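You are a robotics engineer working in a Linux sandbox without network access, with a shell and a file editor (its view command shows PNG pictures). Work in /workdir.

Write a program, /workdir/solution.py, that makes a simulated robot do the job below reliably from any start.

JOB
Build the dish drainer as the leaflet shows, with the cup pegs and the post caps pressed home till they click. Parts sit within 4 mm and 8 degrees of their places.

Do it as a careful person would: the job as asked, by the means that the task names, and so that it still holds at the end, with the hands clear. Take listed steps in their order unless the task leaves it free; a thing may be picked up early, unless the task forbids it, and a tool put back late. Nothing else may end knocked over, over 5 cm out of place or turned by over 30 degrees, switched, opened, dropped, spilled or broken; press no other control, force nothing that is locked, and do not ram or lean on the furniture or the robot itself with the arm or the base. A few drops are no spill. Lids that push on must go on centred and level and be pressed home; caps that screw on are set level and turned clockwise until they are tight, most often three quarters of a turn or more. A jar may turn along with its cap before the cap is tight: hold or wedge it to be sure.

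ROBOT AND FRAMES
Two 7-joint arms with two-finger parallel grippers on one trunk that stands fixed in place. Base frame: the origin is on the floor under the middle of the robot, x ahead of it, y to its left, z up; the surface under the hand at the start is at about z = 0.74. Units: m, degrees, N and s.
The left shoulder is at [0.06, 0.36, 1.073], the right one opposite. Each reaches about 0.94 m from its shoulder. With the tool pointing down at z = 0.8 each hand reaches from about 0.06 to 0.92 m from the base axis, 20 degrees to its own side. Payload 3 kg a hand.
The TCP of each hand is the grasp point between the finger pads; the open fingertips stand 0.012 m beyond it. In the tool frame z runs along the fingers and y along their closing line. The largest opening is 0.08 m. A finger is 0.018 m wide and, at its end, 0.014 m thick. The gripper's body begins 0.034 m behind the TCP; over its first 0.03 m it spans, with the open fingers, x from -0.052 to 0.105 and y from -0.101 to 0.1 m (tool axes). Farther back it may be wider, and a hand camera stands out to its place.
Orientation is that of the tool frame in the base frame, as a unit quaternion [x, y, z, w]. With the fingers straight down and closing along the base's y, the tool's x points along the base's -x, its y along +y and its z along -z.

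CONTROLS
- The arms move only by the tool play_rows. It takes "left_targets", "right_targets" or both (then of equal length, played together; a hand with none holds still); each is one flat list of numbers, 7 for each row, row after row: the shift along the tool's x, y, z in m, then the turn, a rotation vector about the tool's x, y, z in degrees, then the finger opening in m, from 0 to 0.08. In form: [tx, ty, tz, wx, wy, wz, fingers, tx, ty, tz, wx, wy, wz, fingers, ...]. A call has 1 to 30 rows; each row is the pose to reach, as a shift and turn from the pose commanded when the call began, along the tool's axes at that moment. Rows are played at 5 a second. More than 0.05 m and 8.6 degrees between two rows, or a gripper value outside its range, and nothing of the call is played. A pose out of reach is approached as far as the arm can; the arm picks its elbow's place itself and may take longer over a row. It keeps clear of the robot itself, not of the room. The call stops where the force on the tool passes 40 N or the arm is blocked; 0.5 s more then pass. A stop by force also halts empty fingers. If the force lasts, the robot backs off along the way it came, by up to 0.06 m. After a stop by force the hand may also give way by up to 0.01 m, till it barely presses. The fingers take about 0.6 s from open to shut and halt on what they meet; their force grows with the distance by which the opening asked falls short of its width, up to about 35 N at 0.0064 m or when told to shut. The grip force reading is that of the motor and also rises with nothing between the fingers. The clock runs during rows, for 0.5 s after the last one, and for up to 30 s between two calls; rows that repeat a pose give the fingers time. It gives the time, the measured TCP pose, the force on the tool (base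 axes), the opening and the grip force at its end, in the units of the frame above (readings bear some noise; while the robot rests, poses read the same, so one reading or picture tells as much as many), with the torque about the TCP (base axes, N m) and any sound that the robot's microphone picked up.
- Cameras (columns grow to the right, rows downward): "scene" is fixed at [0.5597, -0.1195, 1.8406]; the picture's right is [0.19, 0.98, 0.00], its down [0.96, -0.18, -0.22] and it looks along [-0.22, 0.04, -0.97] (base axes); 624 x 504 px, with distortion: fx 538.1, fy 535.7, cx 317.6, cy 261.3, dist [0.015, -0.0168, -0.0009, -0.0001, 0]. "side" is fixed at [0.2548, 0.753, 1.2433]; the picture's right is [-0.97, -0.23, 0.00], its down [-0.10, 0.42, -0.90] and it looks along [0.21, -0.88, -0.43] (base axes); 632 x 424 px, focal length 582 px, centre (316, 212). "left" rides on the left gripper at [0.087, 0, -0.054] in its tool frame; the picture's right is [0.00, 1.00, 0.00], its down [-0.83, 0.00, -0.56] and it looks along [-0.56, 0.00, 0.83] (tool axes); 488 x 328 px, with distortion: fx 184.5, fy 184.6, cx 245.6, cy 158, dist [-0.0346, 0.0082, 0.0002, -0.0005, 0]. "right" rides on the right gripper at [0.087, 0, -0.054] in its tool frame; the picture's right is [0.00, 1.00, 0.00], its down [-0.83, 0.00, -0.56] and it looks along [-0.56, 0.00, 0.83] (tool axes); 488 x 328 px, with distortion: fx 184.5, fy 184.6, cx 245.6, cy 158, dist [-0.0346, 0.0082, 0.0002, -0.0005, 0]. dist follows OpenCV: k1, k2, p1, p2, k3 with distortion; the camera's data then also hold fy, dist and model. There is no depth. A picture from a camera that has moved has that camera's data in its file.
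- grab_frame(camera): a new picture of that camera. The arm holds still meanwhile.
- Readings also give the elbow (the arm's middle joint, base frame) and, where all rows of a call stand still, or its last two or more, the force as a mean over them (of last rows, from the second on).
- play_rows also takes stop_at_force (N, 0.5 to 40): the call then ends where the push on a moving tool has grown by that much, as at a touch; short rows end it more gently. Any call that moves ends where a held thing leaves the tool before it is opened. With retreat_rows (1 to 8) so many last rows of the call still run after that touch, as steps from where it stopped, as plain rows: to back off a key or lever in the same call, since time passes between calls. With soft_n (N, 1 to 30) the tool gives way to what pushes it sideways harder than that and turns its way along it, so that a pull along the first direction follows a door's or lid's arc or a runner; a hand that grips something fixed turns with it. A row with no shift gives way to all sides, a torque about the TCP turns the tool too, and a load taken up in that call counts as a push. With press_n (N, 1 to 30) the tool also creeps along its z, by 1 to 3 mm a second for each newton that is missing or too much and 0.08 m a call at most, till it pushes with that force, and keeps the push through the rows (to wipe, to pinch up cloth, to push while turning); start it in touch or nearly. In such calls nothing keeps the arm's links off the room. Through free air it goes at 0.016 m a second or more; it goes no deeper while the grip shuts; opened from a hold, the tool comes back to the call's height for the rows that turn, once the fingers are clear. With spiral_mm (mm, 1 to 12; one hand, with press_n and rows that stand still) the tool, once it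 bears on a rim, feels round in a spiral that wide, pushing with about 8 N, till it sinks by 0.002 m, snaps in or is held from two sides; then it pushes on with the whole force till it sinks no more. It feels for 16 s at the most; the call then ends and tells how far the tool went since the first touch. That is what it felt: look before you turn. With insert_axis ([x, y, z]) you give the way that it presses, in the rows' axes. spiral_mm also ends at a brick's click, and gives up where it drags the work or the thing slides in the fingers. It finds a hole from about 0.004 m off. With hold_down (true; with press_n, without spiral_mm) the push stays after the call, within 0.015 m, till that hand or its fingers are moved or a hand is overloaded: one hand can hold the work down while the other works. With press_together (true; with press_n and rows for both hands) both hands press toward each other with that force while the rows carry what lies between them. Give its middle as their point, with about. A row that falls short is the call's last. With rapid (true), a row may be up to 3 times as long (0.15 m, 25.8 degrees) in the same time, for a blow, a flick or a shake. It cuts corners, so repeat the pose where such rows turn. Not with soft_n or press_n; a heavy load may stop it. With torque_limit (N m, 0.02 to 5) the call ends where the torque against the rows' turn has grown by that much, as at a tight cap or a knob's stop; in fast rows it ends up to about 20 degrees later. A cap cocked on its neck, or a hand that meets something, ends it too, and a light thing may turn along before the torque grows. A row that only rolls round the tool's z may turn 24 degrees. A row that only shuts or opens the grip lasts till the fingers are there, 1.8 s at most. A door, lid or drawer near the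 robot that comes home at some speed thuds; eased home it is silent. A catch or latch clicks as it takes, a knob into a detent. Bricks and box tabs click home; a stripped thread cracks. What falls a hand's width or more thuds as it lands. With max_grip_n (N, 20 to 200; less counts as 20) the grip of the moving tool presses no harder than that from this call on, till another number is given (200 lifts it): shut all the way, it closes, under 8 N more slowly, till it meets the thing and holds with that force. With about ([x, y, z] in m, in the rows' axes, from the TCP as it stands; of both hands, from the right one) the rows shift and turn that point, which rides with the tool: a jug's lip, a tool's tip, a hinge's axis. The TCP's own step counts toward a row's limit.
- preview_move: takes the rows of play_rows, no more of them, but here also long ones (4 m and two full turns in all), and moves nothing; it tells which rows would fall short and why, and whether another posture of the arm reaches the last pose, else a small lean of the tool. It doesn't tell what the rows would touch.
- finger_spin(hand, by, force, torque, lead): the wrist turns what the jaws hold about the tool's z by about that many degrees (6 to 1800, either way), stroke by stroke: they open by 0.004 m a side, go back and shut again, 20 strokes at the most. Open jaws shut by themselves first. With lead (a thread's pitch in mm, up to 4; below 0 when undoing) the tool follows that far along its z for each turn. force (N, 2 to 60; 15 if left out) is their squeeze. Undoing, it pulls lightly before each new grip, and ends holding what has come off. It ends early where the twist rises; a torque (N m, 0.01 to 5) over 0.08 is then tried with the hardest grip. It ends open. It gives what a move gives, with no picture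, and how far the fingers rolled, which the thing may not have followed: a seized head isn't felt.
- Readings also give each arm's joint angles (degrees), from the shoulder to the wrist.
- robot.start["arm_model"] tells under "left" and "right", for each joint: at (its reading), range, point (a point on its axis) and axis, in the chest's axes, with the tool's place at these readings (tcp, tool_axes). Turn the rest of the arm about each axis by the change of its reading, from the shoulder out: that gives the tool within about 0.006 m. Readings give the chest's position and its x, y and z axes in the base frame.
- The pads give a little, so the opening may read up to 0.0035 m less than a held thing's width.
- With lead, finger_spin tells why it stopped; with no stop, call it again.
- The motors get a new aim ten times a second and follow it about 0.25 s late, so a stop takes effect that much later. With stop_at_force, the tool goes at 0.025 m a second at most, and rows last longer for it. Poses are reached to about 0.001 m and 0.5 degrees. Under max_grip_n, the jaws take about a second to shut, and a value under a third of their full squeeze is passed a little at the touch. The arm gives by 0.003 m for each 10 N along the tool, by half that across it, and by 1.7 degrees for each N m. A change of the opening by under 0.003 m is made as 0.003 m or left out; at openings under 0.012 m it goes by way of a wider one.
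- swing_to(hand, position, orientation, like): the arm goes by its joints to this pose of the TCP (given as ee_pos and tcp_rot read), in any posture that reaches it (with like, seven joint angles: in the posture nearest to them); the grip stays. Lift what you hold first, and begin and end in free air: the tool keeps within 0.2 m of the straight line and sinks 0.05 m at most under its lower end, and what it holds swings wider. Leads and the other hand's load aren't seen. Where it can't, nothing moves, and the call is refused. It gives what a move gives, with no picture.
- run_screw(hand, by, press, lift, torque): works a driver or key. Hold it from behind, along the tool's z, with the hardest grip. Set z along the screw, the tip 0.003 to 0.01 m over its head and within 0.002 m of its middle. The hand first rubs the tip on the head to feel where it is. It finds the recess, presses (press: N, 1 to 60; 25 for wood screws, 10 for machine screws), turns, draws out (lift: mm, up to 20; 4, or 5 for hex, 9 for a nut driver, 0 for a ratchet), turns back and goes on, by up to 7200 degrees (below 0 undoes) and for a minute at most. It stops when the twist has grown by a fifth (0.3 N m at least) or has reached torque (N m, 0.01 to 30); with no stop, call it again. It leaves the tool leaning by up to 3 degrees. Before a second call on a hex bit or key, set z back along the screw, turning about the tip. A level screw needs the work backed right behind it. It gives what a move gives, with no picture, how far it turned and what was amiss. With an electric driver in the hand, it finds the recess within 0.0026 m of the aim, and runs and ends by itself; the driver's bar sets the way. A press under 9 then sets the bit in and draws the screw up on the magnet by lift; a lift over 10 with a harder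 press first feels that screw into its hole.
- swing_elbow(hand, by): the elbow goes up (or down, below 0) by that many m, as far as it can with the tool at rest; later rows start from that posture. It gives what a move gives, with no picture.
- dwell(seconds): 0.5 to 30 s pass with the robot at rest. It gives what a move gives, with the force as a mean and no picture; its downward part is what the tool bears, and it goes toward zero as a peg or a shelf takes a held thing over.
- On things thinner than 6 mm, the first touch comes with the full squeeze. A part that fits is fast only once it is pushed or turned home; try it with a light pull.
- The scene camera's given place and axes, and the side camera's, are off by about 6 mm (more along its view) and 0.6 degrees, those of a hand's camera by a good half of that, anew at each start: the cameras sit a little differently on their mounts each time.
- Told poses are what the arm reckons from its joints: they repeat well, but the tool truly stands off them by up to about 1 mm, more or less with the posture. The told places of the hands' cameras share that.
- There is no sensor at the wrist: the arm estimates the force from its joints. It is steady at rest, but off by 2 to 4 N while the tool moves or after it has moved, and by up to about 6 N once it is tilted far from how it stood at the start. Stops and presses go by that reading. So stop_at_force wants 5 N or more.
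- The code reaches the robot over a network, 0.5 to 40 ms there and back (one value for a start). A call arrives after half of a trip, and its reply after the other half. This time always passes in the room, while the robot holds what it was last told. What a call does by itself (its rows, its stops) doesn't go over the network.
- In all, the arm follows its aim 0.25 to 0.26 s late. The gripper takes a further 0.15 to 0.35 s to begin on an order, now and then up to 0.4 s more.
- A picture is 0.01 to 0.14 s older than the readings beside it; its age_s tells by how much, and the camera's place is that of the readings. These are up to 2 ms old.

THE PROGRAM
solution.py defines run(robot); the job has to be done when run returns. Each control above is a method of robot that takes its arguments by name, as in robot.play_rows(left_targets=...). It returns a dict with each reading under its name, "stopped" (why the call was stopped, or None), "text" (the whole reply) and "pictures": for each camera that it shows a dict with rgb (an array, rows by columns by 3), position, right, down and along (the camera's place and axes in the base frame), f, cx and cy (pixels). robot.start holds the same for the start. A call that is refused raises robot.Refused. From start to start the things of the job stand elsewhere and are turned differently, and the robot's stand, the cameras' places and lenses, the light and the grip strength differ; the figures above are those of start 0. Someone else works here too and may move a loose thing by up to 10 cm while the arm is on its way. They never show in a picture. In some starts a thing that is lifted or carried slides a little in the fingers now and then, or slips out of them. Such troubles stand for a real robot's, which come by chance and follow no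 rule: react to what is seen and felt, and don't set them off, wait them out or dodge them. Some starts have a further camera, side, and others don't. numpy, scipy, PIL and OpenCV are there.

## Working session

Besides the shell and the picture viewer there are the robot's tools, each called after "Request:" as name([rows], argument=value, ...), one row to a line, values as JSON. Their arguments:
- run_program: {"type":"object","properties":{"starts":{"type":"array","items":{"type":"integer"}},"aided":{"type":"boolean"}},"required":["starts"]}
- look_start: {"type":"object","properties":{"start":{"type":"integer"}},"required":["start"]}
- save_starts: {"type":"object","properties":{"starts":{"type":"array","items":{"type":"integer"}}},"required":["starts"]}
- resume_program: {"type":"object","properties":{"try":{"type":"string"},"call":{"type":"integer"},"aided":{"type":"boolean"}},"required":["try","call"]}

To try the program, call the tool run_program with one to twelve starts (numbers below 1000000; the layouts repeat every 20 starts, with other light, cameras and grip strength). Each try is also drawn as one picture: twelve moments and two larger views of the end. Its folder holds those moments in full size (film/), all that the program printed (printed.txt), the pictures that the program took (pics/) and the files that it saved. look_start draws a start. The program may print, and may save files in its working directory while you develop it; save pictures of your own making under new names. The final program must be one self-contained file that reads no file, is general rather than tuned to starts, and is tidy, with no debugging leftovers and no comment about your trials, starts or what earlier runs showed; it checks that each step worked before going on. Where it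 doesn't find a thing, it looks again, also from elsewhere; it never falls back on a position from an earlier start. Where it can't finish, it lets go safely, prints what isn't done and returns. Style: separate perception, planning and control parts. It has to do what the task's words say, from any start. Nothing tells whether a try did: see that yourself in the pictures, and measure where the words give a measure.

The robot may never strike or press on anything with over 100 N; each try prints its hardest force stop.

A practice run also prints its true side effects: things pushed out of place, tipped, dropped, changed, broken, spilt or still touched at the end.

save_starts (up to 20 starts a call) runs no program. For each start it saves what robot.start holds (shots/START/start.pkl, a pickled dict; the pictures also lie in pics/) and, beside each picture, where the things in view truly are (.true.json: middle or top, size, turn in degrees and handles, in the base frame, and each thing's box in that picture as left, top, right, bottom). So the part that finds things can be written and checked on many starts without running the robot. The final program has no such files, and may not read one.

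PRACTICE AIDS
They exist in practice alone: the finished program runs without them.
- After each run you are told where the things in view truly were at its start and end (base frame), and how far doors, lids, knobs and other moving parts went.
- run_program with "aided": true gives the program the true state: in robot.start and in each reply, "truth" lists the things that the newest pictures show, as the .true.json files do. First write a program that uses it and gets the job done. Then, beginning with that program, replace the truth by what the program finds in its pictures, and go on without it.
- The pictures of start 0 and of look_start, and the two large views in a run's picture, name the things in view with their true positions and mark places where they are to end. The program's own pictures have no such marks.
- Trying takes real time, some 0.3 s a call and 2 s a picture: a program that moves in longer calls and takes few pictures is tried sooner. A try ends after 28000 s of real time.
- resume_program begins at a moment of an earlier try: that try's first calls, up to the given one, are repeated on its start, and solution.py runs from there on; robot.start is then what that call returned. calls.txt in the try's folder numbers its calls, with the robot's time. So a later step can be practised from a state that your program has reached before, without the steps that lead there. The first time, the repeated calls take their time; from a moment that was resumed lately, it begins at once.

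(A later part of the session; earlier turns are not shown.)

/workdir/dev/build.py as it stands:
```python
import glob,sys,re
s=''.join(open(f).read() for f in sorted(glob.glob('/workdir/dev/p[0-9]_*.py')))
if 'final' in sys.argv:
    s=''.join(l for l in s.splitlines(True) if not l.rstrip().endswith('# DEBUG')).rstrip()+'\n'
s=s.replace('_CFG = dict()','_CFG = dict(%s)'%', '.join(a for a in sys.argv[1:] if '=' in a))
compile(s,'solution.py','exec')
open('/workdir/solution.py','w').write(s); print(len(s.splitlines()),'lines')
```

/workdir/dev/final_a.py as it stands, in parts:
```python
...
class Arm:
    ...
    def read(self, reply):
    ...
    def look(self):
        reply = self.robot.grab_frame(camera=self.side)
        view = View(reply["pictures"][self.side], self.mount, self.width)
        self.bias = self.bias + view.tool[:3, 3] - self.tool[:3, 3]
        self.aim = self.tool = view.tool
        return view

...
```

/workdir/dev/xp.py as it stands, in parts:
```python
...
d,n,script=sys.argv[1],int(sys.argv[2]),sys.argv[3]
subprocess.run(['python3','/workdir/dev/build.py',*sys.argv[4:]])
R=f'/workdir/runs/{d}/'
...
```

Request:
run_program(starts=[68,69,70,71,72,73,74,75,76,77,78,79], aided=false)

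```text
start 68: the program ran to its end; ended at 1151 s after 576 calls; force stops 0; side effects: none; picture: runs/042_start68/film.png
truly, at the start (base frame, m): drainer base middle [0.598, -0.052, 0.755], turned -95.0 degrees; plate hoop middle [0.616, -0.301, 0.791], turned -90.0 degrees; corner post middle [0.636, 0.319, 0.809], turned -90.0 degrees; plate hoop middle [0.616, -0.347, 0.791], turned -90.0 degrees; corner post middle [0.636, 0.273, 0.809], turned -90.0 degrees; plate hoop middle [0.616, -0.393, 0.791], turned -90.0 degrees; corner post middle [0.636, 0.227, 0.809], turned -90.0 degrees; plate hoop middle [0.616, -0.439, 0.791], turned -90.0 degrees; corner post middle [0.636, 0.181, 0.809], turned -90.0 degrees; cutlery pot middle [0.459, -0.339, 0.79], turned 56.0 degrees; side rail middle [0.381, -0.108, 0.747], turned -92.0 degrees; cutlery pot middle [0.387, -0.466, 0.79], turned 61.0 degrees; side rail middle [0.432, -0.002, 0.747], turned -92.0 degrees; cup peg middle [0.566, 0.319, 0.792], turned -90.0 degrees; post cap middle [0.735, 0.219, 0.749], turned 127.0 degrees; cup peg middle [0.566, 0.273, 0.792], turned -90.0 degrees
truly, at the end (base frame, m): drainer base middle [0.598, -0.052, 0.755], turned -95.0 degrees; plate hoop middle [0.607, 0.053, 0.797], turned -95.0 degrees; corner post middle [0.531, 0.119, 0.816], turned -94.0 degrees; plate hoop middle [0.605, 0.022, 0.797], turned -95.0 degrees; corner post middle [0.502, -0.21, 0.816], turned -153.0 degrees; plate hoop middle [0.61, 0.087, 0.797], turned -95.0 degrees; corner post middle [0.694, 0.105, 0.816], turned -40.0 degrees; plate hoop middle [0.601, -0.015, 0.797], turned -95.0 degrees; corner post middle [0.666, -0.224, 0.816], turned -110.0 degrees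; cutlery pot middle [0.621, -0.181, 0.8], turned 66.0 degrees; side rail middle [0.517, -0.045, 0.862], turned -95.0 degrees; cutlery pot middle [0.554, -0.174, 0.8], turned 113.0 degrees; side rail middle [0.681, -0.059, 0.862], turned -95.0 degrees; cup peg middle [0.561, -0.053, 0.799], turned -110.0 degrees; post cap middle [0.502, -0.209, 0.878], turned 97.0 degrees; cup peg middle [0.556, -0.111, 0.799], turned -110.0 degrees

start 69: the program ran to its end; ended at 938 s after 521 calls; force stops 0; side effects: none; picture: runs/042_start69/film.png
truly, at the start (base frame, m): drainer base middle [0.527, -0.247, 0.755], turned -92.0 degrees; plate hoop middle [0.566, -0.451, 0.791], turned -90.0 degrees; corner post middle [0.586, 0.169, 0.809], turned -90.0 degrees; plate hoop middle [0.566, -0.497, 0.791], turned -90.0 degrees; corner post middle [0.586, 0.123, 0.809], turned -90.0 degrees; plate hoop middle [0.566, -0.543, 0.791], turned -90.0 degrees; corner post middle [0.586, 0.077, 0.809], turned -90.0 degrees; plate hoop middle [0.566, -0.589, 0.791], turned -90.0 degrees; corner post middle [0.586, 0.031, 0.809], turned -90.0 degrees; cutlery pot middle [0.456, -0.523, 0.79], turned 112.0 degrees; side rail middle [0.339, -0.159, 0.747], turned -94.0 degrees; cutlery pot middle [0.35, -0.485, 0.79], turned -176.0 degrees; side rail middle [0.392, -0.24, 0.747], turned 88.0 degrees; cup peg middle [0.516, 0.169, 0.792], turned -90.0 degrees; post cap middle [0.411, 0.166, 0.749], turned 157.0 degrees; cup peg middle [0.516, 0.123, 0.792], turned -90.0 degrees
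truly, at the end (base frame, m): drainer base middle [0.527, -0.247, 0.755], turned -92.0 degrees; plate hoop middle [0.531, -0.107, 0.797], turned -91.0 degrees; corner post middle [0.45, -0.08, 0.816], turned -107.0 degrees; plate hoop middle [0.53, -0.142, 0.797], turned -92.0 degrees; corner post middle [0.441, -0.409, 0.816], turned -151.0 degrees; plate hoop middle [0.529, -0.175, 0.797], turned -91.0 degrees; corner post middle [0.614, -0.084, 0.816], turned -137.0 degrees; plate hoop middle [0.528, -0.209, 0.797], turned -92.0 degrees; corner post middle [0.605, -0.414, 0.816], turned -152.0 degrees; cutlery pot middle [0.558, -0.374, 0.8], turned 125.0 degrees; side rail middle [0.609, -0.249, 0.862], turned -92.0 degrees; cutlery pot middle [0.49, -0.371, 0.8], turned -177.0 degrees; side rail middle [0.446, -0.245, 0.862], turned 88.0 degrees; cup peg middle [0.49, -0.25, 0.799], turned -92.0 degrees; post cap middle [0.614, -0.084, 0.878], turned -154.0 degrees; cup peg middle [0.488, -0.308, 0.799], turned -92.0 degrees

start 70: the program ran to its end; ended at 1312 s after 667 calls; force stops 0; side effects: none; picture: runs/042_start70/film.png
truly, at the start (base frame, m): drainer base middle [0.551, -0.161, 0.755], turned -86.0 degrees; plate hoop middle [0.566, -0.401, 0.791], turned -90.0 degrees; corner post middle [0.586, 0.219, 0.809], turned -90.0 degrees; plate hoop middle [0.566, -0.447, 0.791], turned -90.0 degrees; corner post middle [0.586, 0.173, 0.809], turned -90.0 degrees; plate hoop middle [0.566, -0.493, 0.791], turned -90.0 degrees; corner post middle [0.586, 0.127, 0.809], turned -90.0 degrees; plate hoop middle [0.566, -0.539, 0.791], turned -90.0 degrees; corner post middle [0.586, 0.081, 0.809], turned -90.0 degrees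; cutlery pot middle [0.393, -0.445, 0.79], turned -44.0 degrees; side rail middle [0.364, -0.169, 0.747], turned -90.0 degrees; cutlery pot middle [0.362, -0.568, 0.79], turned 151.0 degrees; side rail middle [0.403, -0.16, 0.747], turned -90.0 degrees; cup peg middle [0.516, 0.219, 0.792], turned -90.0 degrees; post cap middle [0.317, -0.097, 0.749], turned 142.0 degrees; cup peg middle [0.516, 0.173, 0.792], turned -90.0 degrees
truly, at the end (base frame, m): drainer base middle [0.551, -0.16, 0.755], turned -86.0 degrees; plate hoop middle [0.542, -0.021, 0.797], turned -86.0 degrees; corner post middle [0.458, -0.001, 0.816], turned -99.0 degrees; plate hoop middle [0.544, -0.055, 0.797], turned -86.0 degrees; corner post middle [0.479, -0.33, 0.816], turned -144.0 degrees; plate hoop middle [0.546, -0.089, 0.797], turned -86.0 degrees; corner post middle [0.622, 0.009, 0.816], turned -41.0 degrees; plate hoop middle [0.548, -0.123, 0.797], turned -86.0 degrees; corner post middle [0.643, -0.32, 0.816], turned -144.0 degrees; cutlery pot middle [0.593, -0.284, 0.8], turned -25.0 degrees; side rail middle [0.633, -0.155, 0.862], turned -86.0 degrees; cutlery pot middle [0.525, -0.289, 0.8], turned 155.0 degrees; side rail middle [0.47, -0.165, 0.862], turned -86.0 degrees; cup peg middle [0.514, -0.167, 0.799], turned -102.0 degrees; post cap middle [0.643, -0.32, 0.878], turned 149.0 degrees; cup peg middle [0.517, -0.225, 0.799], turned -102.0 degrees

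start 71: the program ran to its end; ended at 1006 s after 550 calls; force stops 0; side effects: none; picture: runs/042_start71/film.png
truly, at the start (base frame, m): drainer base middle [0.537, -0.199, 0.755], turned -89.0 degrees; plate hoop middle [0.566, -0.451, 0.791], turned -90.0 degrees; corner post middle [0.586, 0.169, 0.809], turned -90.0 degrees; plate hoop middle [0.566, -0.497, 0.791], turned -90.0 degrees; corner post middle [0.586, 0.123, 0.809], turned -90.0 degrees; plate hoop middle [0.566, -0.543, 0.791], turned -90.0 degrees; corner post middle [0.586, 0.077, 0.809], turned -90.0 degrees; plate hoop middle [0.566, -0.589, 0.791], turned -90.0 degrees; corner post middle [0.586, 0.031, 0.809], turned -90.0 degrees; cutlery pot middle [0.426, -0.461, 0.79], turned 171.0 degrees; side rail middle [0.354, -0.197, 0.747], turned -90.0 degrees; cutlery pot middle [0.354, -0.598, 0.79], turned 170.0 degrees; side rail middle [0.399, -0.228, 0.747], turned -89.0 degrees; cup peg middle [0.516, 0.169, 0.792], turned -90.0 degrees; post cap middle [0.42, 0.028, 0.749], turned -106.0 degrees; cup peg middle [0.516, 0.123, 0.792], turned -90.0 degrees
truly, at the end (base frame, m): drainer base middle [0.537, -0.199, 0.755], turned -89.0 degrees; plate hoop middle [0.534, -0.059, 0.797], turned -89.0 degrees; corner post middle [0.452, -0.035, 0.816], turned -104.0 degrees; plate hoop middle [0.535, -0.093, 0.797], turned -89.0 degrees; corner post middle [0.458, -0.365, 0.816], turned -148.0 degrees; plate hoop middle [0.535, -0.127, 0.797], turned -89.0 degrees; corner post middle [0.615, -0.032, 0.816], turned -44.0 degrees; plate hoop middle [0.536, -0.161, 0.797], turned -89.0 degrees; corner post middle [0.622, -0.362, 0.816], turned -148.0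 degrees; cutlery pot middle [0.573, -0.324, 0.8], turned -173.0 degrees; side rail middle [0.619, -0.197, 0.862], turned -89.0 degrees; cutlery pot middle [0.505, -0.325, 0.8], turned 176.0 degrees; side rail middle [0.455, -0.2, 0.862], turned -89.0 degrees; cup peg middle [0.499, -0.204, 0.799], turned -90.0 degrees; post cap middle [0.458, -0.365, 0.878], turned -120.0 degrees; cup peg middle [0.5, -0.262, 0.799], turned -103.0 degrees

start 72: the program ran to its end; ended at 1083 s after 569 calls; force stops 0; side effects: none; picture: runs/042_start72/film.png
truly, at the start (base frame, m): drainer base middle [0.508, -0.158, 0.755], turned -95.0 degrees; plate hoop middle [0.516, -0.401, 0.791], turned -90.0 degrees; corner post middle [0.536, 0.219, 0.809], turned -90.0 degrees; plate hoop middle [0.516, -0.447, 0.791], turned -90.0 degrees; corner post middle [0.536, 0.173, 0.809], turned -90.0 degrees; plate hoop middle [0.516, -0.493, 0.791], turned -90.0 degrees; corner post middle [0.536, 0.127, 0.809], turned -90.0 degrees; plate hoop middle [0.516, -0.539, 0.791], turned -90.0 degrees; corner post middle [0.536, 0.081, 0.809], turned -90.0 degrees; cutlery pot middle [0.322, -0.437, 0.79], turned -18.0 degrees; side rail middle [0.29, -0.153, 0.747], turned -89.0 degrees; cutlery pot middle [0.347, -0.542, 0.79], turned -2.0 degrees; side rail middle [0.354, -0.202, 0.747], turned -91.0 degrees; cup peg middle [0.466, 0.219, 0.792], turned -90.0 degrees; post cap middle [0.578, 0.086, 0.749], turned -18.0 degrees; cup peg middle [0.466, 0.173, 0.792], turned -90.0 degrees
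truly, at the end (base frame, m): drainer base middle [0.508, -0.158, 0.755], turned -95.0 degrees; plate hoop middle [0.52, -0.018, 0.797], turned -95.0 degrees; corner post middle [0.44, 0.013, 0.816], turned -110.0 degrees; plate hoop middle [0.516, -0.053, 0.797], turned -95.0 degrees; corner post middle [0.412, -0.315, 0.816], turned -143.0 degrees; plate hoop middle [0.514, -0.087, 0.797], turned -95.0 degrees; corner post middle [0.603, 0.0, 0.816], turned -139.0 degrees; plate hoop middle [0.511, -0.12, 0.797], turned -94.0 degrees; corner post middle [0.576, -0.329, 0.816], turned -155.0 degrees; cutlery pot middle [0.464, -0.28, 0.8], turned 142.0 degrees; side rail middle [0.59, -0.165, 0.862], turned -95.0 degrees; cutlery pot middle [0.531, -0.287, 0.8], turned 25.0 degrees; side rail middle [0.426, -0.151, 0.862], turned -95.0 degrees; cup peg middle [0.47, -0.159, 0.799], turned -110.0 degrees; post cap middle [0.412, -0.315, 0.878], turned -78.0 degrees; cup peg middle [0.465, -0.217, 0.799], turned -110.0 degrees

start 73: the program ran to its end; ended at 1060 s after 562 calls; force stops 0; side effects: none; picture: runs/042_start73/film.png
truly, at the start (base frame, m): drainer base middle [0.479, -0.129, 0.755], turned -91.0 degrees; plate hoop middle [0.516, -0.351, 0.791], turned -90.0 degrees; corner post middle [0.536, 0.269, 0.809], turned -90.0 degrees; plate hoop middle [0.516, -0.397, 0.791], turned -90.0 degrees; corner post middle [0.536, 0.223, 0.809], turned -90.0 degrees; plate hoop middle [0.516, -0.443, 0.791], turned -90.0 degrees; corner post middle [0.536, 0.177, 0.809], turned -90.0 degrees; plate hoop middle [0.516, -0.489, 0.791], turned -90.0 degrees; corner post middle [0.536, 0.131, 0.809], turned -90.0 degrees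; cutlery pot middle [0.397, -0.406, 0.79], turned -74.0 degrees; side rail middle [0.284, -0.087, 0.747], turned -90.0 degrees; cutlery pot middle [0.308, -0.425, 0.79], turned -136.0 degrees; side rail middle [0.346, -0.129, 0.747], turned -89.0 degrees; cup peg middle [0.466, 0.269, 0.792], turned -90.0 degrees; post cap middle [0.552, 0.345, 0.749], turned 115.0 degrees; cup peg middle [0.466, 0.223, 0.792], turned -90.0 degrees
truly, at the end (base frame, m): drainer base middle [0.479, -0.129, 0.755], turned -91.0 degrees; plate hoop middle [0.482, 0.01, 0.797], turned -91.0 degrees; corner post middle [0.4, 0.038, 0.816], turned -106.0 degrees; plate hoop middle [0.481, -0.024, 0.797], turned -91.0 degrees; corner post middle [0.393, -0.293, 0.816], turned -149.0 degrees; plate hoop middle [0.48, -0.058, 0.797], turned -91.0 degrees; corner post middle [0.565, 0.034, 0.816], turned -136.0 degrees; plate hoop middle [0.48, -0.089, 0.797], turned -91.0 degrees; corner post middle [0.557, -0.296, 0.816], turned -151.0 degrees; cutlery pot middle [0.511, -0.256, 0.8], turned -61.0 degrees; side rail middle [0.561, -0.131, 0.862], turned -91.0 degrees; cutlery pot middle [0.442, -0.255, 0.8], turned 103.0 degrees; side rail middle [0.397, -0.127, 0.862], turned -91.0 degrees; cup peg middle [0.441, -0.133, 0.799], turned -107.0 degrees; post cap middle [0.4, 0.038, 0.878], turned -11.0 degrees; cup peg middle [0.44, -0.19, 0.799], turned -75.0 degrees

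start 74: the program ran to its end; ended at 843 s after 487 calls; force stops 0; side effects: none; picture: runs/042_start74/film.png
truly, at the start (base frame, m): drainer base middle [0.488, -0.271, 0.755], turned -90.0 degrees; plate hoop middle [0.516, -0.501, 0.791], turned -90.0 degrees; corner post middle [0.536, 0.119, 0.809], turned -90.0 degrees; plate hoop middle [0.516, -0.547, 0.791], turned -90.0 degrees; corner post middle [0.536, 0.073, 0.809], turned -90.0 degrees; plate hoop middle [0.516, -0.593, 0.791], turned -90.0 degrees; corner post middle [0.536, 0.027, 0.809], turned -90.0 degrees; plate hoop middle [0.516, -0.639, 0.791], turned -90.0 degrees; corner post middle [0.536, -0.019, 0.809], turned -90.0 degrees; cutlery pot middle [0.358, -0.518, 0.79], turned -96.0 degrees; side rail middle [0.287, -0.223, 0.747], turned -91.0 degrees; cutlery pot middle [0.318, -0.597, 0.79], turned -79.0 degrees; side rail middle [0.352, -0.293, 0.747], turned -91.0 degrees; cup peg middle [0.466, 0.119, 0.792], turned -90.0 degrees; post cap middle [0.394, -0.016, 0.749], turned 43.0 degrees; cup peg middle [0.466, 0.073, 0.792], turned -90.0 degrees
truly, at the end (base frame, m): drainer base middle [0.488, -0.271, 0.755], turned -90.0 degrees; plate hoop middle [0.488, -0.129, 0.797], turned -90.0 degrees; corner post middle [0.406, -0.436, 0.816], turned -149.0 degrees; plate hoop middle [0.488, -0.166, 0.797], turned -90.0 degrees; corner post middle [0.406, -0.106, 0.816], turned -90.0 degrees; plate hoop middle [0.488, -0.199, 0.797], turned -90.0 degrees; corner post middle [0.571, -0.107, 0.816], turned -45.0 degrees; plate hoop middle [0.488, -0.233, 0.797], turned -90.0 degrees; corner post middle [0.57, -0.436, 0.816], turned -150.0 degrees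; cutlery pot middle [0.523, -0.397, 0.8], turned -81.0 degrees; side rail middle [0.571, -0.272, 0.862], turned -90.0 degrees; cutlery pot middle [0.454, -0.398, 0.8], turned -79.0 degrees; side rail middle [0.406, -0.272, 0.862], turned -90.0 degrees; cup peg middle [0.451, -0.276, 0.799], turned -91.0 degrees; post cap middle [0.571, -0.107, 0.878], turned 43.0 degrees; cup peg middle [0.451, -0.333, 0.799], turned -89.0 degrees

start 75: the program ran to its end; ended at 797 s after 477 calls; force stops 0; side effects: none; picture: runs/042_start75/film.png
truly, at the start (base frame, m): drainer base middle [0.506, -0.19, 0.755], turned -93.0 degrees; plate hoop middle [0.516, -0.451, 0.791], turned -90.0 degrees; corner post middle [0.536, 0.169, 0.809], turned -90.0 degrees; plate hoop middle [0.516, -0.497, 0.791], turned -90.0 degrees; corner post middle [0.536, 0.123, 0.809], turned -90.0 degrees; plate hoop middle [0.516, -0.543, 0.791], turned -90.0 degrees; corner post middle [0.536, 0.077, 0.809], turned -90.0 degrees; plate hoop middle [0.516, -0.589, 0.791], turned -90.0 degrees; corner post middle [0.536, 0.031, 0.809], turned -90.0 degrees; cutlery pot middle [0.385, -0.446, 0.79], turned -57.0 degrees; side rail middle [0.287, -0.223, 0.747], turned -85.0 degrees; cutlery pot middle [0.386, -0.542, 0.79], turned 146.0 degrees; side rail middle [0.348, -0.21, 0.747], turned -87.0 degrees; cup peg middle [0.466, 0.169, 0.792], turned -90.0 degrees; post cap middle [0.315, 0.1, 0.749], turned 25.0 degrees; cup peg middle [0.466, 0.123, 0.792], turned -90.0 degrees
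truly, at the end (base frame, m): drainer base middle [0.506, -0.19, 0.755], turned -93.0 degrees; plate hoop middle [0.514, -0.047, 0.797], turned 87.0 degrees; corner post middle [0.433, -0.021, 0.816], turned -94.0 degrees; plate hoop middle [0.512, -0.084, 0.797], turned -93.0 degrees; corner post middle [0.415, -0.35, 0.816], turned -153.0 degrees; plate hoop middle [0.51, -0.115, 0.797], turned -93.0 degrees; corner post middle [0.597, -0.029, 0.816], turned -49.0 degrees; plate hoop middle [0.508, -0.152, 0.797], turned -93.0 degrees; corner post middle [0.579, -0.359, 0.816], turned -153.0 degrees; cutlery pot middle [0.533, -0.318, 0.8], turned -45.0 degrees; side rail middle [0.425, -0.185, 0.862], turned -93.0 degrees; cutlery pot middle [0.465, -0.314, 0.8], turned 143.0 degrees; side rail middle [0.588, -0.194, 0.862], turned -93.0 degrees; cup peg middle [0.469, -0.192, 0.799], turned -94.0 degrees; post cap middle [0.597, -0.029, 0.878], turned 77.0 degrees; cup peg middle [0.465, -0.25, 0.799], turned -109.0 degrees

start 76: the program ran to its end; ended at 1271 s after 661 calls; force stops 0; side effects: none; picture: runs/042_start76/film.png
truly, at the start (base frame, m): drainer base middle [0.509, -0.175, 0.755], turned -91.0 degrees; plate hoop middle [0.516, -0.401, 0.791], turned -90.0 degrees; corner post middle [0.536, 0.219, 0.809], turned -90.0 degrees; plate hoop middle [0.516, -0.447, 0.791], turned -90.0 degrees; corner post middle [0.536, 0.173, 0.809], turned -90.0 degrees; plate hoop middle [0.516, -0.493, 0.791], turned -90.0 degrees; corner post middle [0.536, 0.127, 0.809], turned -90.0 degrees; plate hoop middle [0.516, -0.539, 0.791], turned -90.0 degrees; corner post middle [0.536, 0.081, 0.809], turned -90.0 degrees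; cutlery pot middle [0.339, -0.42, 0.79], turned -54.0 degrees; side rail middle [0.296, -0.178, 0.747], turned -91.0 degrees; cutlery pot middle [0.35, -0.575, 0.79], turned -21.0 degrees; side rail middle [0.357, -0.155, 0.747], turned -87.0 degrees; cup peg middle [0.466, 0.219, 0.792], turned -90.0 degrees; post cap middle [0.344, 0.157, 0.749], turned 43.0 degrees; cup peg middle [0.466, 0.173, 0.792], turned -90.0 degrees
truly, at the end (base frame, m): drainer base middle [0.509, -0.175, 0.755], turned -91.0 degrees; plate hoop middle [0.511, -0.032, 0.797], turned 89.0 degrees; corner post middle [0.429, -0.008, 0.816], turned -105.0 degrees; plate hoop middle [0.51, -0.066, 0.797], turned -91.0 degrees; corner post middle [0.424, -0.338, 0.816], turned -150.0 degrees; plate hoop middle [0.51, -0.103, 0.797], turned -91.0 degrees; corner post middle [0.593, -0.01, 0.816], turned -136.0 degrees; plate hoop middle [0.509, -0.137, 0.797], turned -91.0 degrees; corner post middle [0.588, -0.341, 0.816], turned -149.0 degrees; cutlery pot middle [0.473, -0.301, 0.8], turned -69.0 degrees; side rail middle [0.591, -0.176, 0.862], turned -91.0 degrees; cutlery pot middle [0.541, -0.301, 0.8], turned 8.0 degrees; side rail middle [0.426, -0.174, 0.862], turned -91.0 degrees; cup peg middle [0.471, -0.178, 0.799], turned -106.0 degrees; post cap middle [0.593, -0.01, 0.878], turned 93.0 degrees; cup peg middle [0.47, -0.237, 0.799], turned -107.0 degrees

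start 77: the program ran to its end; ended at 897 s after 520 calls; force stops 0; side effects: none; picture: runs/042_start77/film.png
truly, at the start (base frame, m): drainer base middle [0.509, -0.161, 0.755], turned -93.0 degrees; plate hoop middle [0.516, -0.401, 0.791], turned -90.0 degrees; corner post middle [0.536, 0.219, 0.809], turned -90.0 degrees; plate hoop middle [0.516, -0.447, 0.791], turned -90.0 degrees; corner post middle [0.536, 0.173, 0.809], turned -90.0 degrees; plate hoop middle [0.516, -0.493, 0.791], turned -90.0 degrees; corner post middle [0.536, 0.127, 0.809], turned -90.0 degrees; plate hoop middle [0.516, -0.539, 0.791], turned -90.0 degrees; corner post middle [0.536, 0.081, 0.809], turned -90.0 degrees; cutlery pot middle [0.298, -0.395, 0.79], turned 91.0 degrees; side rail middle [0.292, -0.126, 0.747], turned -87.0 degrees; cutlery pot middle [0.327, -0.497, 0.79], turned 52.0 degrees; side rail middle [0.359, -0.238, 0.747], turned 91.0 degrees; cup peg middle [0.466, 0.219, 0.792], turned -90.0 degrees; post cap middle [0.365, 0.136, 0.749], turned 32.0 degrees; cup peg middle [0.466, 0.173, 0.792], turned -90.0 degrees
truly, at the end (base frame, m): drainer base middle [0.509, -0.161, 0.755], turned -93.0 degrees; plate hoop middle [0.518, -0.021, 0.797], turned -93.0 degrees; corner post middle [0.437, 0.009, 0.816], turned -108.0 degrees; plate hoop middle [0.516, -0.055, 0.797], turned -93.0 degrees; corner post middle [0.417, -0.32, 0.816], turned -154.0 degrees; plate hoop middle [0.514, -0.089, 0.797], turned -93.0 degrees; corner post middle [0.601, -0.001, 0.816], turned -139.0 degrees; plate hoop middle [0.512, -0.123, 0.797], turned -94.0 degrees; corner post middle [0.581, -0.33, 0.816], turned -153.0 degrees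; cutlery pot middle [0.467, -0.284, 0.8], turned -63.0 degrees; side rail middle [0.591, -0.166, 0.862], turned -93.0 degrees; cutlery pot middle [0.536, -0.289, 0.8], turned 79.0 degrees; side rail middle [0.427, -0.155, 0.862], turned 87.0 degrees; cup peg middle [0.471, -0.163, 0.799], turned -109.0 degrees; post cap middle [0.601, -0.001, 0.878], turned 83.0 degrees; cup peg middle [0.468, -0.221, 0.799], turned -109.0 degrees

start 78: the program ran to its end; ended at 1226 s after 631 calls; force stops 1, the hardest at 40 N; side effects: none; picture: runs/042_start78/film.png
truly, at the start (base frame, m): drainer base middle [0.611, -0.055, 0.755], turned -90.0 degrees; plate hoop middle [0.616, -0.301, 0.791], turned -90.0 degrees; corner post middle [0.636, 0.319, 0.809], turned -90.0 degrees; plate hoop middle [0.616, -0.347, 0.791], turned -90.0 degrees; corner post middle [0.636, 0.273, 0.809], turned -90.0 degrees; plate hoop middle [0.616, -0.393, 0.791], turned -90.0 degrees; corner post middle [0.636, 0.227, 0.809], turned -90.0 degrees; plate hoop middle [0.616, -0.439, 0.791], turned -90.0 degrees; corner post middle [0.636, 0.181, 0.809], turned -90.0 degrees; cutlery pot middle [0.404, -0.297, 0.79], turned 27.0 degrees; side rail middle [0.386, -0.065, 0.747], turned -92.0 degrees; cutlery pot middle [0.44, -0.421, 0.79], turned 116.0 degrees; side rail middle [0.469, -0.012, 0.747], turned -94.0 degrees; cup peg middle [0.566, 0.319, 0.792], turned -90.0 degrees; post cap middle [0.748, 0.237, 0.749], turned -161.0 degrees; cup peg middle [0.566, 0.273, 0.792], turned -90.0 degrees
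truly, at the end (base frame, m): drainer base middle [0.612, -0.055, 0.755], turned -90.0 degrees; plate hoop middle [0.61, 0.085, 0.797], turned -90.0 degrees; corner post middle [0.528, 0.109, 0.816], turned -105.0 degrees; plate hoop middle [0.611, 0.053, 0.797], turned -90.0 degrees; corner post middle [0.531, -0.221, 0.816], turned -149.0 degrees; plate hoop middle [0.611, 0.016, 0.797], turned -90.0 degrees; corner post middle [0.692, 0.11, 0.816], turned -45.0 degrees; plate hoop middle [0.611, -0.018, 0.797], turned -90.0 degrees; corner post middle [0.695, -0.22, 0.816], turned -32.0 degrees; cutlery pot middle [0.646, -0.181, 0.8], turned 43.0 degrees; side rail middle [0.694, -0.054, 0.862], turned -90.0 degrees; cutlery pot middle [0.579, -0.182, 0.8], turned 102.0 degrees; side rail middle [0.529, -0.056, 0.862], turned -89.0 degrees; cup peg middle [0.574, -0.06, 0.799], turned -105.0 degrees; post cap middle [0.692, 0.11, 0.878], turned -171.0 degrees; cup peg middle [0.575, -0.118, 0.799], turned -105.0 degrees

start 79: the program ran to its end; ended at 895 s after 520 calls; force stops 0; side effects: none; picture: runs/042_start79/film.png
truly, at the start (base frame, m): drainer base middle [0.498, -0.244, 0.755], turned -95.0 degrees; plate hoop middle [0.516, -0.501, 0.791], turned -90.0 degrees; corner post middle [0.536, 0.119, 0.809], turned -90.0 degrees; plate hoop middle [0.516, -0.547, 0.791], turned -90.0 degrees; corner post middle [0.536, 0.073, 0.809], turned -90.0 degrees; plate hoop middle [0.516, -0.593, 0.791], turned -90.0 degrees; corner post middle [0.536, 0.027, 0.809], turned -90.0 degrees; plate hoop middle [0.516, -0.639, 0.791], turned -90.0 degrees; corner post middle [0.536, -0.019, 0.809], turned -90.0 degrees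; cutlery pot middle [0.699, -0.548, 0.79], turned -134.0 degrees; side rail middle [0.302, -0.155, 0.747], turned 93.0 degrees; cutlery pot middle [0.344, -0.598, 0.79], turned -100.0 degrees; side rail middle [0.352, -0.273, 0.747], turned -90.0 degrees; cup peg middle [0.466, 0.119, 0.792], turned -90.0 degrees; post cap middle [0.356, 0.177, 0.749], turned -134.0 degrees; cup peg middle [0.466, 0.073, 0.792], turned -90.0 degrees
truly, at the end (base frame, m): drainer base middle [0.498, -0.244, 0.755], turned -95.0 degrees; plate hoop middle [0.51, -0.104, 0.797], turned -95.0 degrees; corner post middle [0.402, -0.401, 0.816], turned -155.0 degrees; plate hoop middle [0.507, -0.138, 0.797], turned -95.0 degrees; corner post middle [0.431, -0.072, 0.816], turned -96.0 degrees; plate hoop middle [0.504, -0.172, 0.797], turned -95.0 degrees; corner post middle [0.594, -0.086, 0.816], turned -140.0 degrees; plate hoop middle [0.501, -0.206, 0.797], turned -95.0 degrees; corner post middle [0.565, -0.415, 0.816], turned -155.0 degrees; cutlery pot middle [0.521, -0.373, 0.8], turned -124.0 degrees; side rail middle [0.58, -0.251, 0.862], turned 85.0 degrees; cutlery pot middle [0.453, -0.366, 0.8], turned -104.0 degrees; side rail middle [0.416, -0.237, 0.862], turned -95.0 degrees; cup peg middle [0.46, -0.245, 0.799], turned -96.0 degrees; post cap middle [0.402, -0.401, 0.878], turned -83.0 degrees; cup peg middle [0.455, -0.302, 0.799], turned -111.0 degrees
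```

```bash
cd /workdir/runs; for d in 042_*; do echo "$d: [$(cat $d/printed.txt | tr '\n' ' ')] $(grep -ci 'snap\|click' $d/calls.txt)"; done; ls 042_start78 042_start78/film; grep -v "s play_rows$\|s grab_frame$" 042_start78/calls.txt | head -60 | cut -c1-200; python3 -c "
from PIL import Image
im=Image.open('/workdir/runs/042_start78/film.png'); print(im.size)"
```

```text
042_start68: [] 0
042_start69: [] 0
042_start70: [] 0
042_start71: [] 0
042_start72: [] 0
042_start73: [] 0
042_start74: [] 0
042_start75: [] 0
042_start76: [] 0
042_start77: [] 0
042_start78: [] 0
042_start79: [] 0
042_start78:
calls.txt
film
film.png
pics
printed.txt
solution.py

042_start78/film:
00_0s.png
01_29s.png
02_90s.png
03_135s.png
04_188s.png
05_264s.png
06_366s.png
07_520s.png
08_772s.png
09_907s.png
10_1062s.png
11_1226s.png
5 10.5 s swing_elbow
272 475.9 s swing_elbow
365 772.1 s swing_elbow
(1280, 1000)
```

View /workdir/runs/042_start78/film.png

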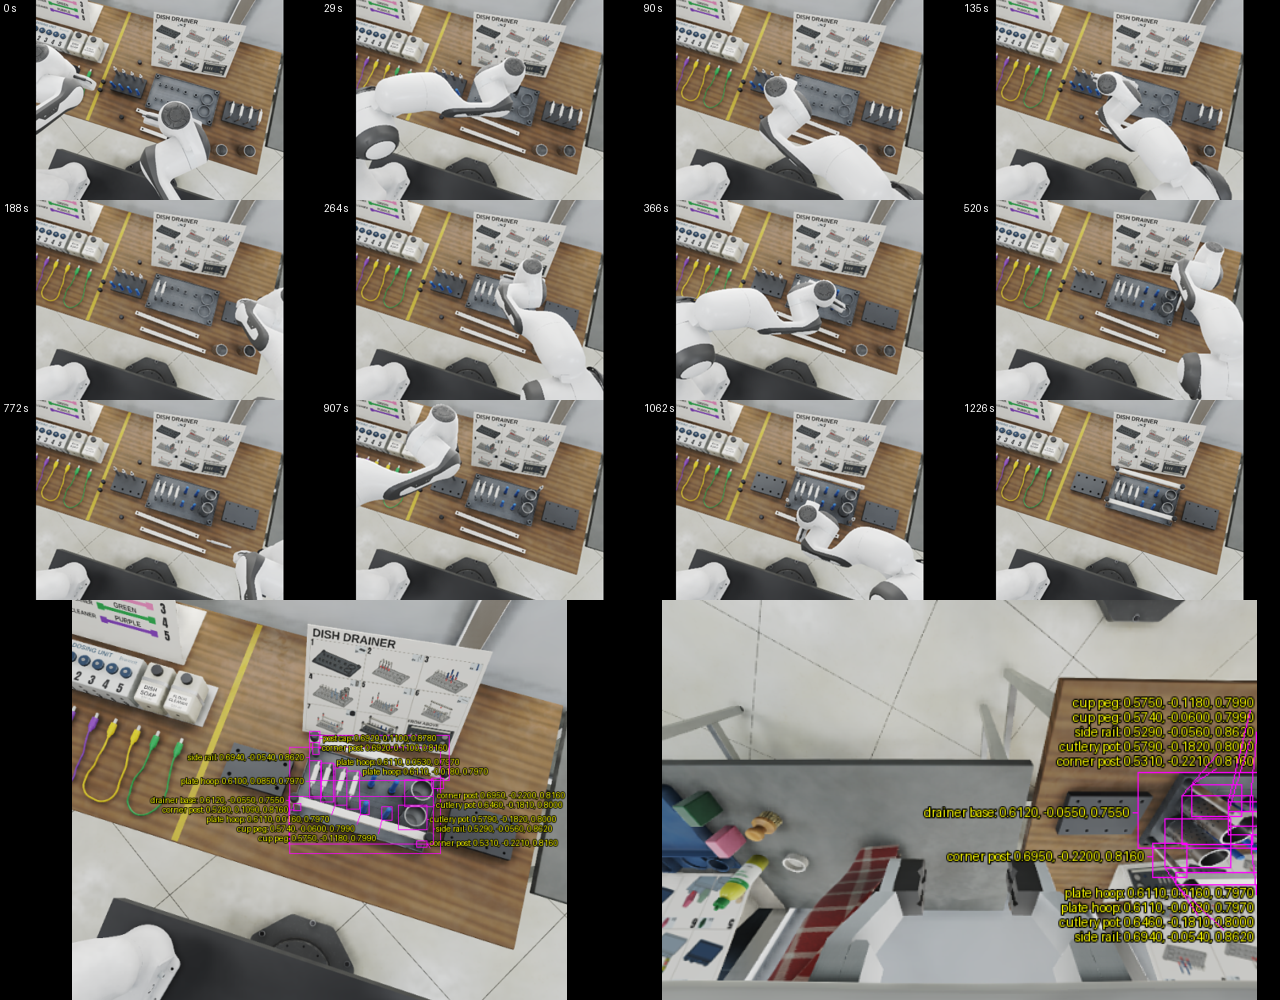

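```bash
cd /workdir/runs; python3 - <<'E'
import cv2,glob,numpy as np,re
ims=[]
for d in sorted(glob.glob('042_*')):
    f=sorted(glob.glob(d+'/film/*.png'))[-1]; im=cv2.imread(f); print(f,im.shape)
    ims.append(im)
    
E
ls 042_start78/pics | wc -l; ls 042_start78/pics | tail -5; cat 042_start78/pics/$(ls 042_start78/pics | grep json | tail -1); sed -n 265,370p 042_start78/calls.txt | tr '\n' ';' | sed 's/ s play_rows/p/g; s/ s grab_frame/G/g'
```

```text
042_start68/film/11_1151s.png (400, 640, 3)
042_start69/film/11_938s.png (400, 640, 3)
042_start70/film/11_1312s.png (400, 640, 3)
042_start71/film/11_1006s.png (400, 640, 3)
042_start72/film/11_1083s.png (400, 640, 3)
042_start73/film/11_1060s.png (400, 640, 3)
042_start74/film/11_843s.png (400, 640, 3)
042_start75/film/11_797s.png (400, 640, 3)
042_start76/film/11_1271s.png (400, 640, 3)
042_start77/film/11_897s.png (400, 640, 3)
042_start78/film/11_1226s.png (400, 640, 3)
042_start79/film/11_895s.png (400, 640, 3)
472
678_left.png
683_left.json
683_left.png
685_left.json
685_left.png
{"position": [0.5061, 0.1931, 1.0724], "right": [0.9627, 0.2705, -0.0025], "down": [0.2249, -0.795, 0.5633], "along": [0.1503, -0.5429, -0.8263], "f": 184.5, "cx": 245.6, "cy": 158.0, "fy": 184.6, "dist": [-0.0346, 0.0082, 0.0002, -0.0005, 0], "model": "radial", "age_s": 0.033}265 458.6p;266 460.1p;267 460.2G;268 461.5p;269 468.1p;270 470.2p;271 474.5p;272 475.9 s swing_elbow;273 479.7p;274 479.7G;275 481.6p;276 481.7G;277 483.6p;278 483.6G;279 486.0p;280 486.0G;281 487.9p;282 488.0G;283 520.5p;284 520.5G;285 522.3p;286 522.3G;287 524.0p;288 524.1G;289 525.8p;290 525.8G;291 527.4p;292 527.4G;293 560.1p;294 560.1G;295 561.9p;296 561.9G;297 563.7p;298 563.7G;299 565.9p;300 565.9G;301 567.6p;302 567.6G;303 584.6p;304 587.8p;305 590.9p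;306 592.7p;307 594.5p;308 600.2p;309 604.0p;310 604.0G;311 605.9p;312 606.0G;313 607.7p;314 607.7G;315 610.0p;316 610.1G;317 612.0p;318 612.1G;319 644.6p;320 644.6G;321 646.4p;322 646.4G;323 648.1p;324 648.1G;325 649.9p;326 649.9G;327 651.5p;328 651.5G;329 684.2p;330 684.2G;331 686.0p;332 686.0G;333 687.8p;334 687.8G;335 689.9p;336 690.0G;337 691.7p;338 691.7G;339 696.0p;340 696.0G;341 697.5p;342 697.5G;343 698.9p;344 703.7p;345 703.7G;346 704.7p;347 706.8p;348 708.4p;349 711.3p;350 716.9p;351 720.3p;352 723.6p;353 725.2p;354 728.1p;355 731.9p;356 731.9G;357 733.8p;358 733.9G;359 736.1p;360 736.1G;361 738.5p;362 738.5G;363 740.4p;364 740.5G;365 772.1 s swing_elbow;366 774.8p;367 774.8G;368 776.3p;369 776.4G;370 777.9p;
```

```bash
cd /workdir/runs; cat > ../dev/ends.py <<'E'
import cv2,glob,numpy as np,sys
ims=[]
for d in sorted(glob.glob('/workdir/runs/'+sys.argv[1]+'_*')):
    f=sorted(glob.glob(d+'/film/*.png'))[-1]; im=cv2.imread(f)
    g=im.astype(int); blue=((g[...,0]>g[...,2]+45)&(g[...,0]>g[...,1]+20)).astype(np.float32)
    # window with the most peg-blue near the middle
    blue[:90]=0; blue[:,:200]=0; blue[:,520:]=0
    y,x=np.nonzero(blue); cx,cy=(int(np.median(x)),int(np.median(y))) if len(x) else (350,200)
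    x0=int(np.clip(cx-135,0,640-240)); y0=int(np.clip(cy-85,0,400-160))
    c=cv2.resize(im[y0:y0+160,x0:x0+240],None,fx=2.1,fy=2.1,interpolation=cv2.INTER_CUBIC)
    cv2.putText(c,d[-7:],(5,20),0,.7,(0,255,255),2); ims.append(c)
while len(ims)%3: ims.append(ims[0]*0)
cv2.imwrite('/workdir/pics/a.png',np.vstack([np.hstack(ims[i:i+3]) for i in range(0,len(ims),3)]))
E
python3 ../dev/ends.py 042; ls 042_start78/pics | grep png | tr '\n' ' '
```

```text
000_left.png 000_right.png 000_scene.png 000_side.png 008_scene.png 011_left.png 013_left.png 016_left.png 018_left.png 021_left.png 024_left.png 026_left.png 030_right.png 033_right.png 035_right.png 037_right.png 040_right.png 043_right.png 045_right.png 048_right.png 050_right.png 053_right.png 057_right.png 068_right.png 070_right.png 075_right.png 079_right.png 081_right.png 085_right.png 088_right.png 090_right.png 093_right.png 095_right.png 100_right.png 103_right.png 106_right.png 109_right.png 112_right.png 115_right.png 117_right.png 119_right.png 124_right.png 128_right.png 130_right.png 133_right.png 136_right.png 139_right.png 141_right.png 143_right.png 148_right.png 151_right.png 153_right.png 157_right.png 160_right.png 162_right.png 164_right.png 166_right.png 171_right.png 174_right.png 177_right.png 182_right.png 184_right.png 188_left.png 190_left.png 195_left.png 198_left.png 200_left.png 206_left.png 208_left.png 210_left.png 212_left.png 217_left.png 220_left.png 222_left.png 227_left.png 230_left.png 232_left.png 234_left.png 238_left.png 242_left.png 244_left.png 249_left.png 251_left.png 255_right.png 257_right.png 261_right.png 264_right.png 266_right.png 270_right.png 273_right.png 275_right.png 277_right.png 279_right.png 283_right.png 287_right.png 289_right.png 292_right.png 295_right.png 297_right.png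 299_right.png 301_right.png 306_right.png 314_right.png 316_right.png 318_right.png 320_right.png 322_right.png 325_right.png 327_right.png 329_right.png 331_right.png 333_right.png 336_right.png 338_right.png 340_right.png 342_right.png 344_right.png 353_right.png 355_right.png 357_right.png 359_right.png 361_right.png 364_right.png 366_right.png 368_right.png 370_right.png 372_right.png 375_right.png 377_right.png 379_right.png 381_right.png 383_right.png 385_right.png 387_right.png 390_right.png 402_right.png 404_right.png 406_right.png 408_right.png 410_right.png 414_right.png 416_right.png 418_right.png 420_right.png 422_right.png 425_right.png 427_right.png 429_right.png 431_right.png 433_right.png 435_right.png 437_right.png 440_right.png 448_left.png 450_left.png 453_left.png 459_left.png 467_left.png 469_left.png 472_left.png 475_left.png 477_left.png 480_left.png 482_left.png 486_left.png 489_left.png 491_left.png 494_left.png 497_left.png 499_left.png 501_left.png 503_left.png 507_left.png 511_left.png 513_left.png 516_left.png 519_left.png 521_left.png 523_left.png 525_left.png 529_left.png 532_left.png 534_left.png 537_left.png 540_left.png 542_left.png 546_right.png 548_right.png 550_right.png 552_right.png 554_right.png 558_right.png 561_right.png 563_right.png 566_right.png 569_right.png 571_right.png 573_right.png 575_right.png 577_right.png 579_right.png 582_right.png 586_right.png 589_right.png 591_right.png 594_right.png 597_right.png 599_right.png 601_right.png 603_right.png 607_right.png 611_right.png 613_right.png 618_right.png 621_right.png 624_left.png 626_left.png 630_left.png 633_left.png 635_left.png 640_left.png 642_left.png 644_left.png 646_left.png 650_left.png 655_left.png 657_left.png 663_left.png 665_left.png 667_left.png 669_left.png 673_left.png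 676_left.png 678_left.png 683_left.png 685_left.png 
```

View /workdir/pics/a.png

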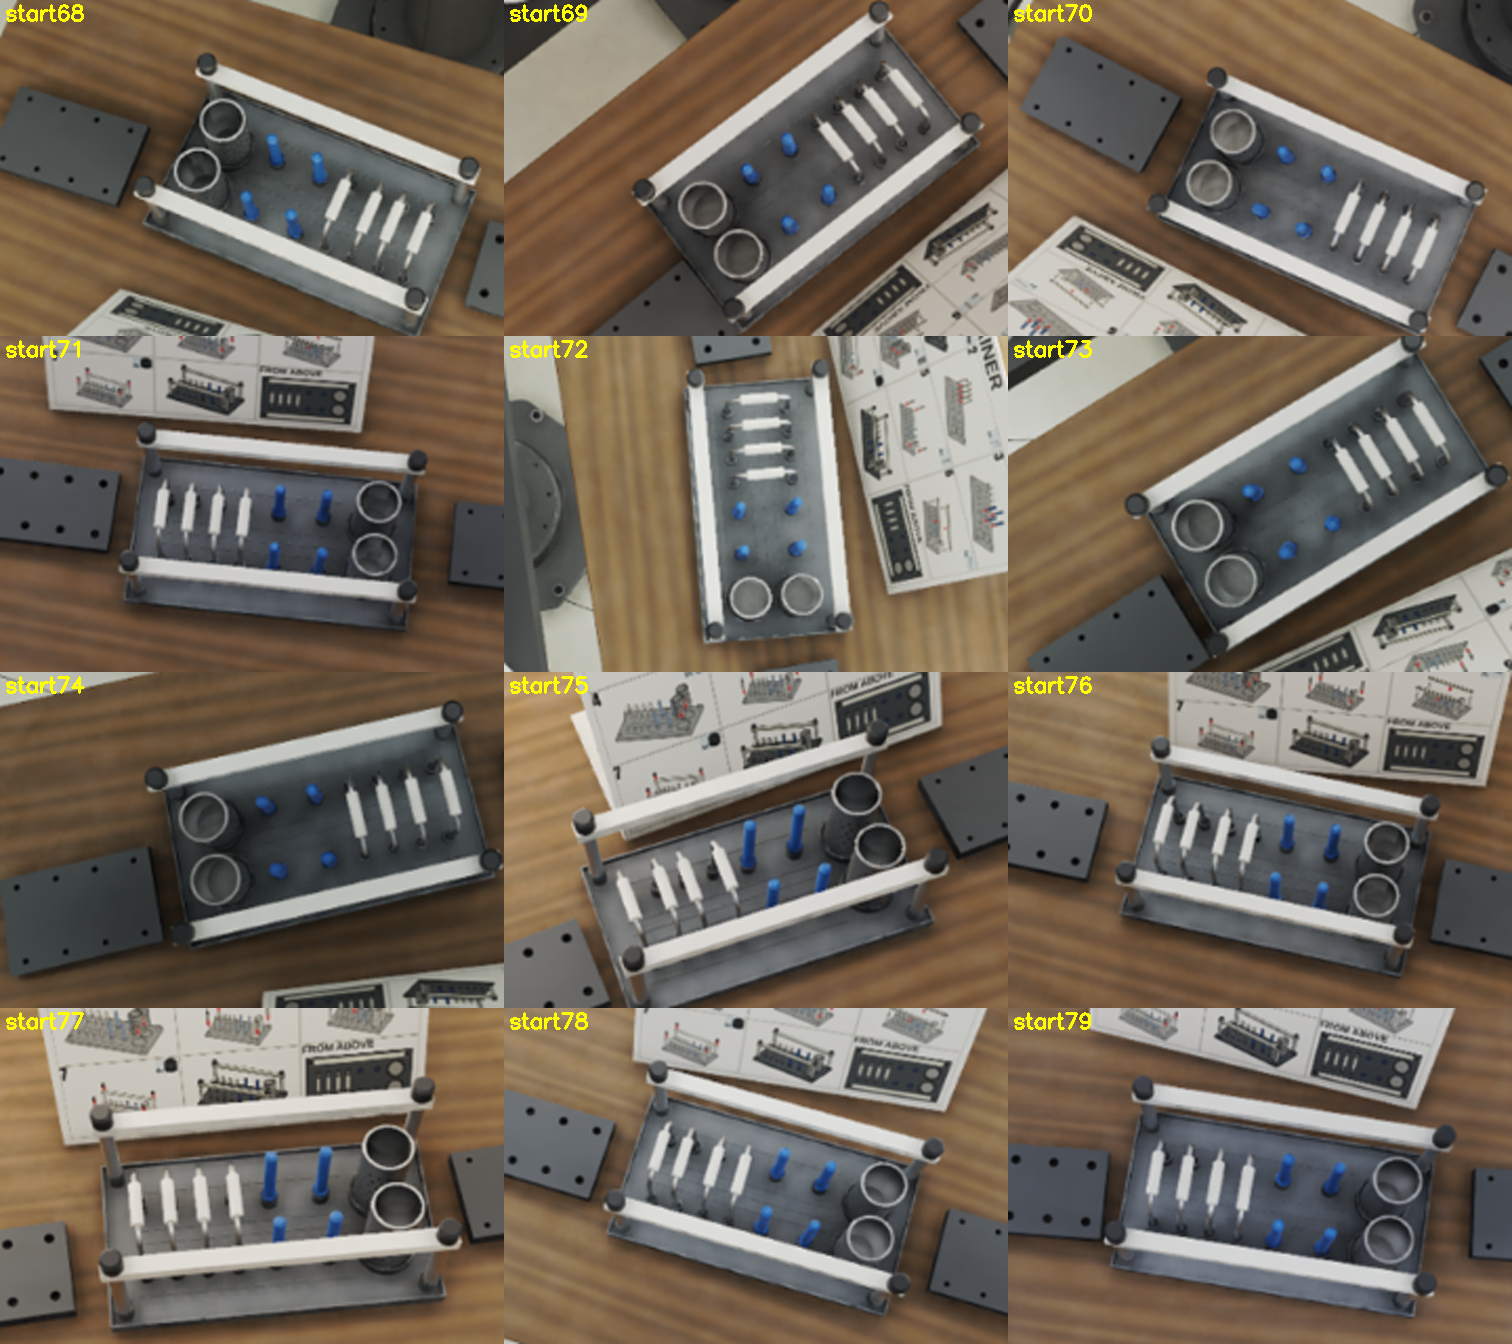

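```bash
cd /workdir/dev; python3 - <<'E'
s=open('build.py').read()
if 'same' not in s:
    s=s.replace("s=s.replace('_CFG","if 'same' in sys.argv:\n    s=''.join(l for l in s.splitlines(True) if l.strip()!='arm.look()  # DEBUG')\ns=s.replace('_CFG",1)
    open('build.py','w').write(s)
E
python3 build.py same
```

```text
2603 lines
```

Request:
run_program(starts=[78], aided=true)

```text
start 78: the program ran to its end; ended at 1843 s after 857 calls; force stops 0; side effects: none; picture: runs/043_start78/film.png
truly, at the start (base frame, m): drainer base middle [0.611, -0.055, 0.755], turned -90.0 degrees; plate hoop middle [0.616, -0.301, 0.791], turned -90.0 degrees; corner post middle [0.636, 0.319, 0.809], turned -90.0 degrees; plate hoop middle [0.616, -0.347, 0.791], turned -90.0 degrees; corner post middle [0.636, 0.273, 0.809], turned -90.0 degrees; plate hoop middle [0.616, -0.393, 0.791], turned -90.0 degrees; corner post middle [0.636, 0.227, 0.809], turned -90.0 degrees; plate hoop middle [0.616, -0.439, 0.791], turned -90.0 degrees; corner post middle [0.636, 0.181, 0.809], turned -90.0 degrees; cutlery pot middle [0.404, -0.297, 0.79], turned 27.0 degrees; side rail middle [0.386, -0.065, 0.747], turned -92.0 degrees; cutlery pot middle [0.44, -0.421, 0.79], turned 116.0 degrees; side rail middle [0.469, -0.012, 0.747], turned -94.0 degrees; cup peg middle [0.566, 0.319, 0.792], turned -90.0 degrees; post cap middle [0.748, 0.237, 0.749], turned -161.0 degrees; cup peg middle [0.566, 0.273, 0.792], turned -90.0 degrees
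truly, at the end (base frame, m): drainer base middle [0.612, -0.055, 0.755], turned -90.0 degrees; plate hoop middle [0.611, 0.084, 0.797], turned -90.0 degrees; corner post middle [0.528, 0.109, 0.816], turned -105.0 degrees; plate hoop middle [0.611, 0.05, 0.797], turned -90.0 degrees; corner post middle [0.531, -0.221, 0.816], turned -149.0 degrees; plate hoop middle [0.611, 0.016, 0.797], turned -90.0 degrees; corner post middle [0.692, 0.11, 0.816], turned -45.0 degrees; plate hoop middle [0.611, -0.018, 0.797], turned -90.0 degrees; corner post middle [0.695, -0.22, 0.816], turned -104.0 degrees; cutlery pot middle [0.647, -0.181, 0.8], turned 42.0 degrees; side rail middle [0.53, -0.056, 0.862], turned -89.0 degrees; cutlery pot middle [0.578, -0.182, 0.8], turned 102.0 degrees; side rail middle [0.694, -0.054, 0.862], turned -90.0 degrees; cup peg middle [0.574, -0.06, 0.799], turned -105.0 degrees; post cap middle [0.528, 0.109, 0.878], turned -175.0 degrees; cup peg middle [0.574, -0.118, 0.799], turned -52.0 degrees
```

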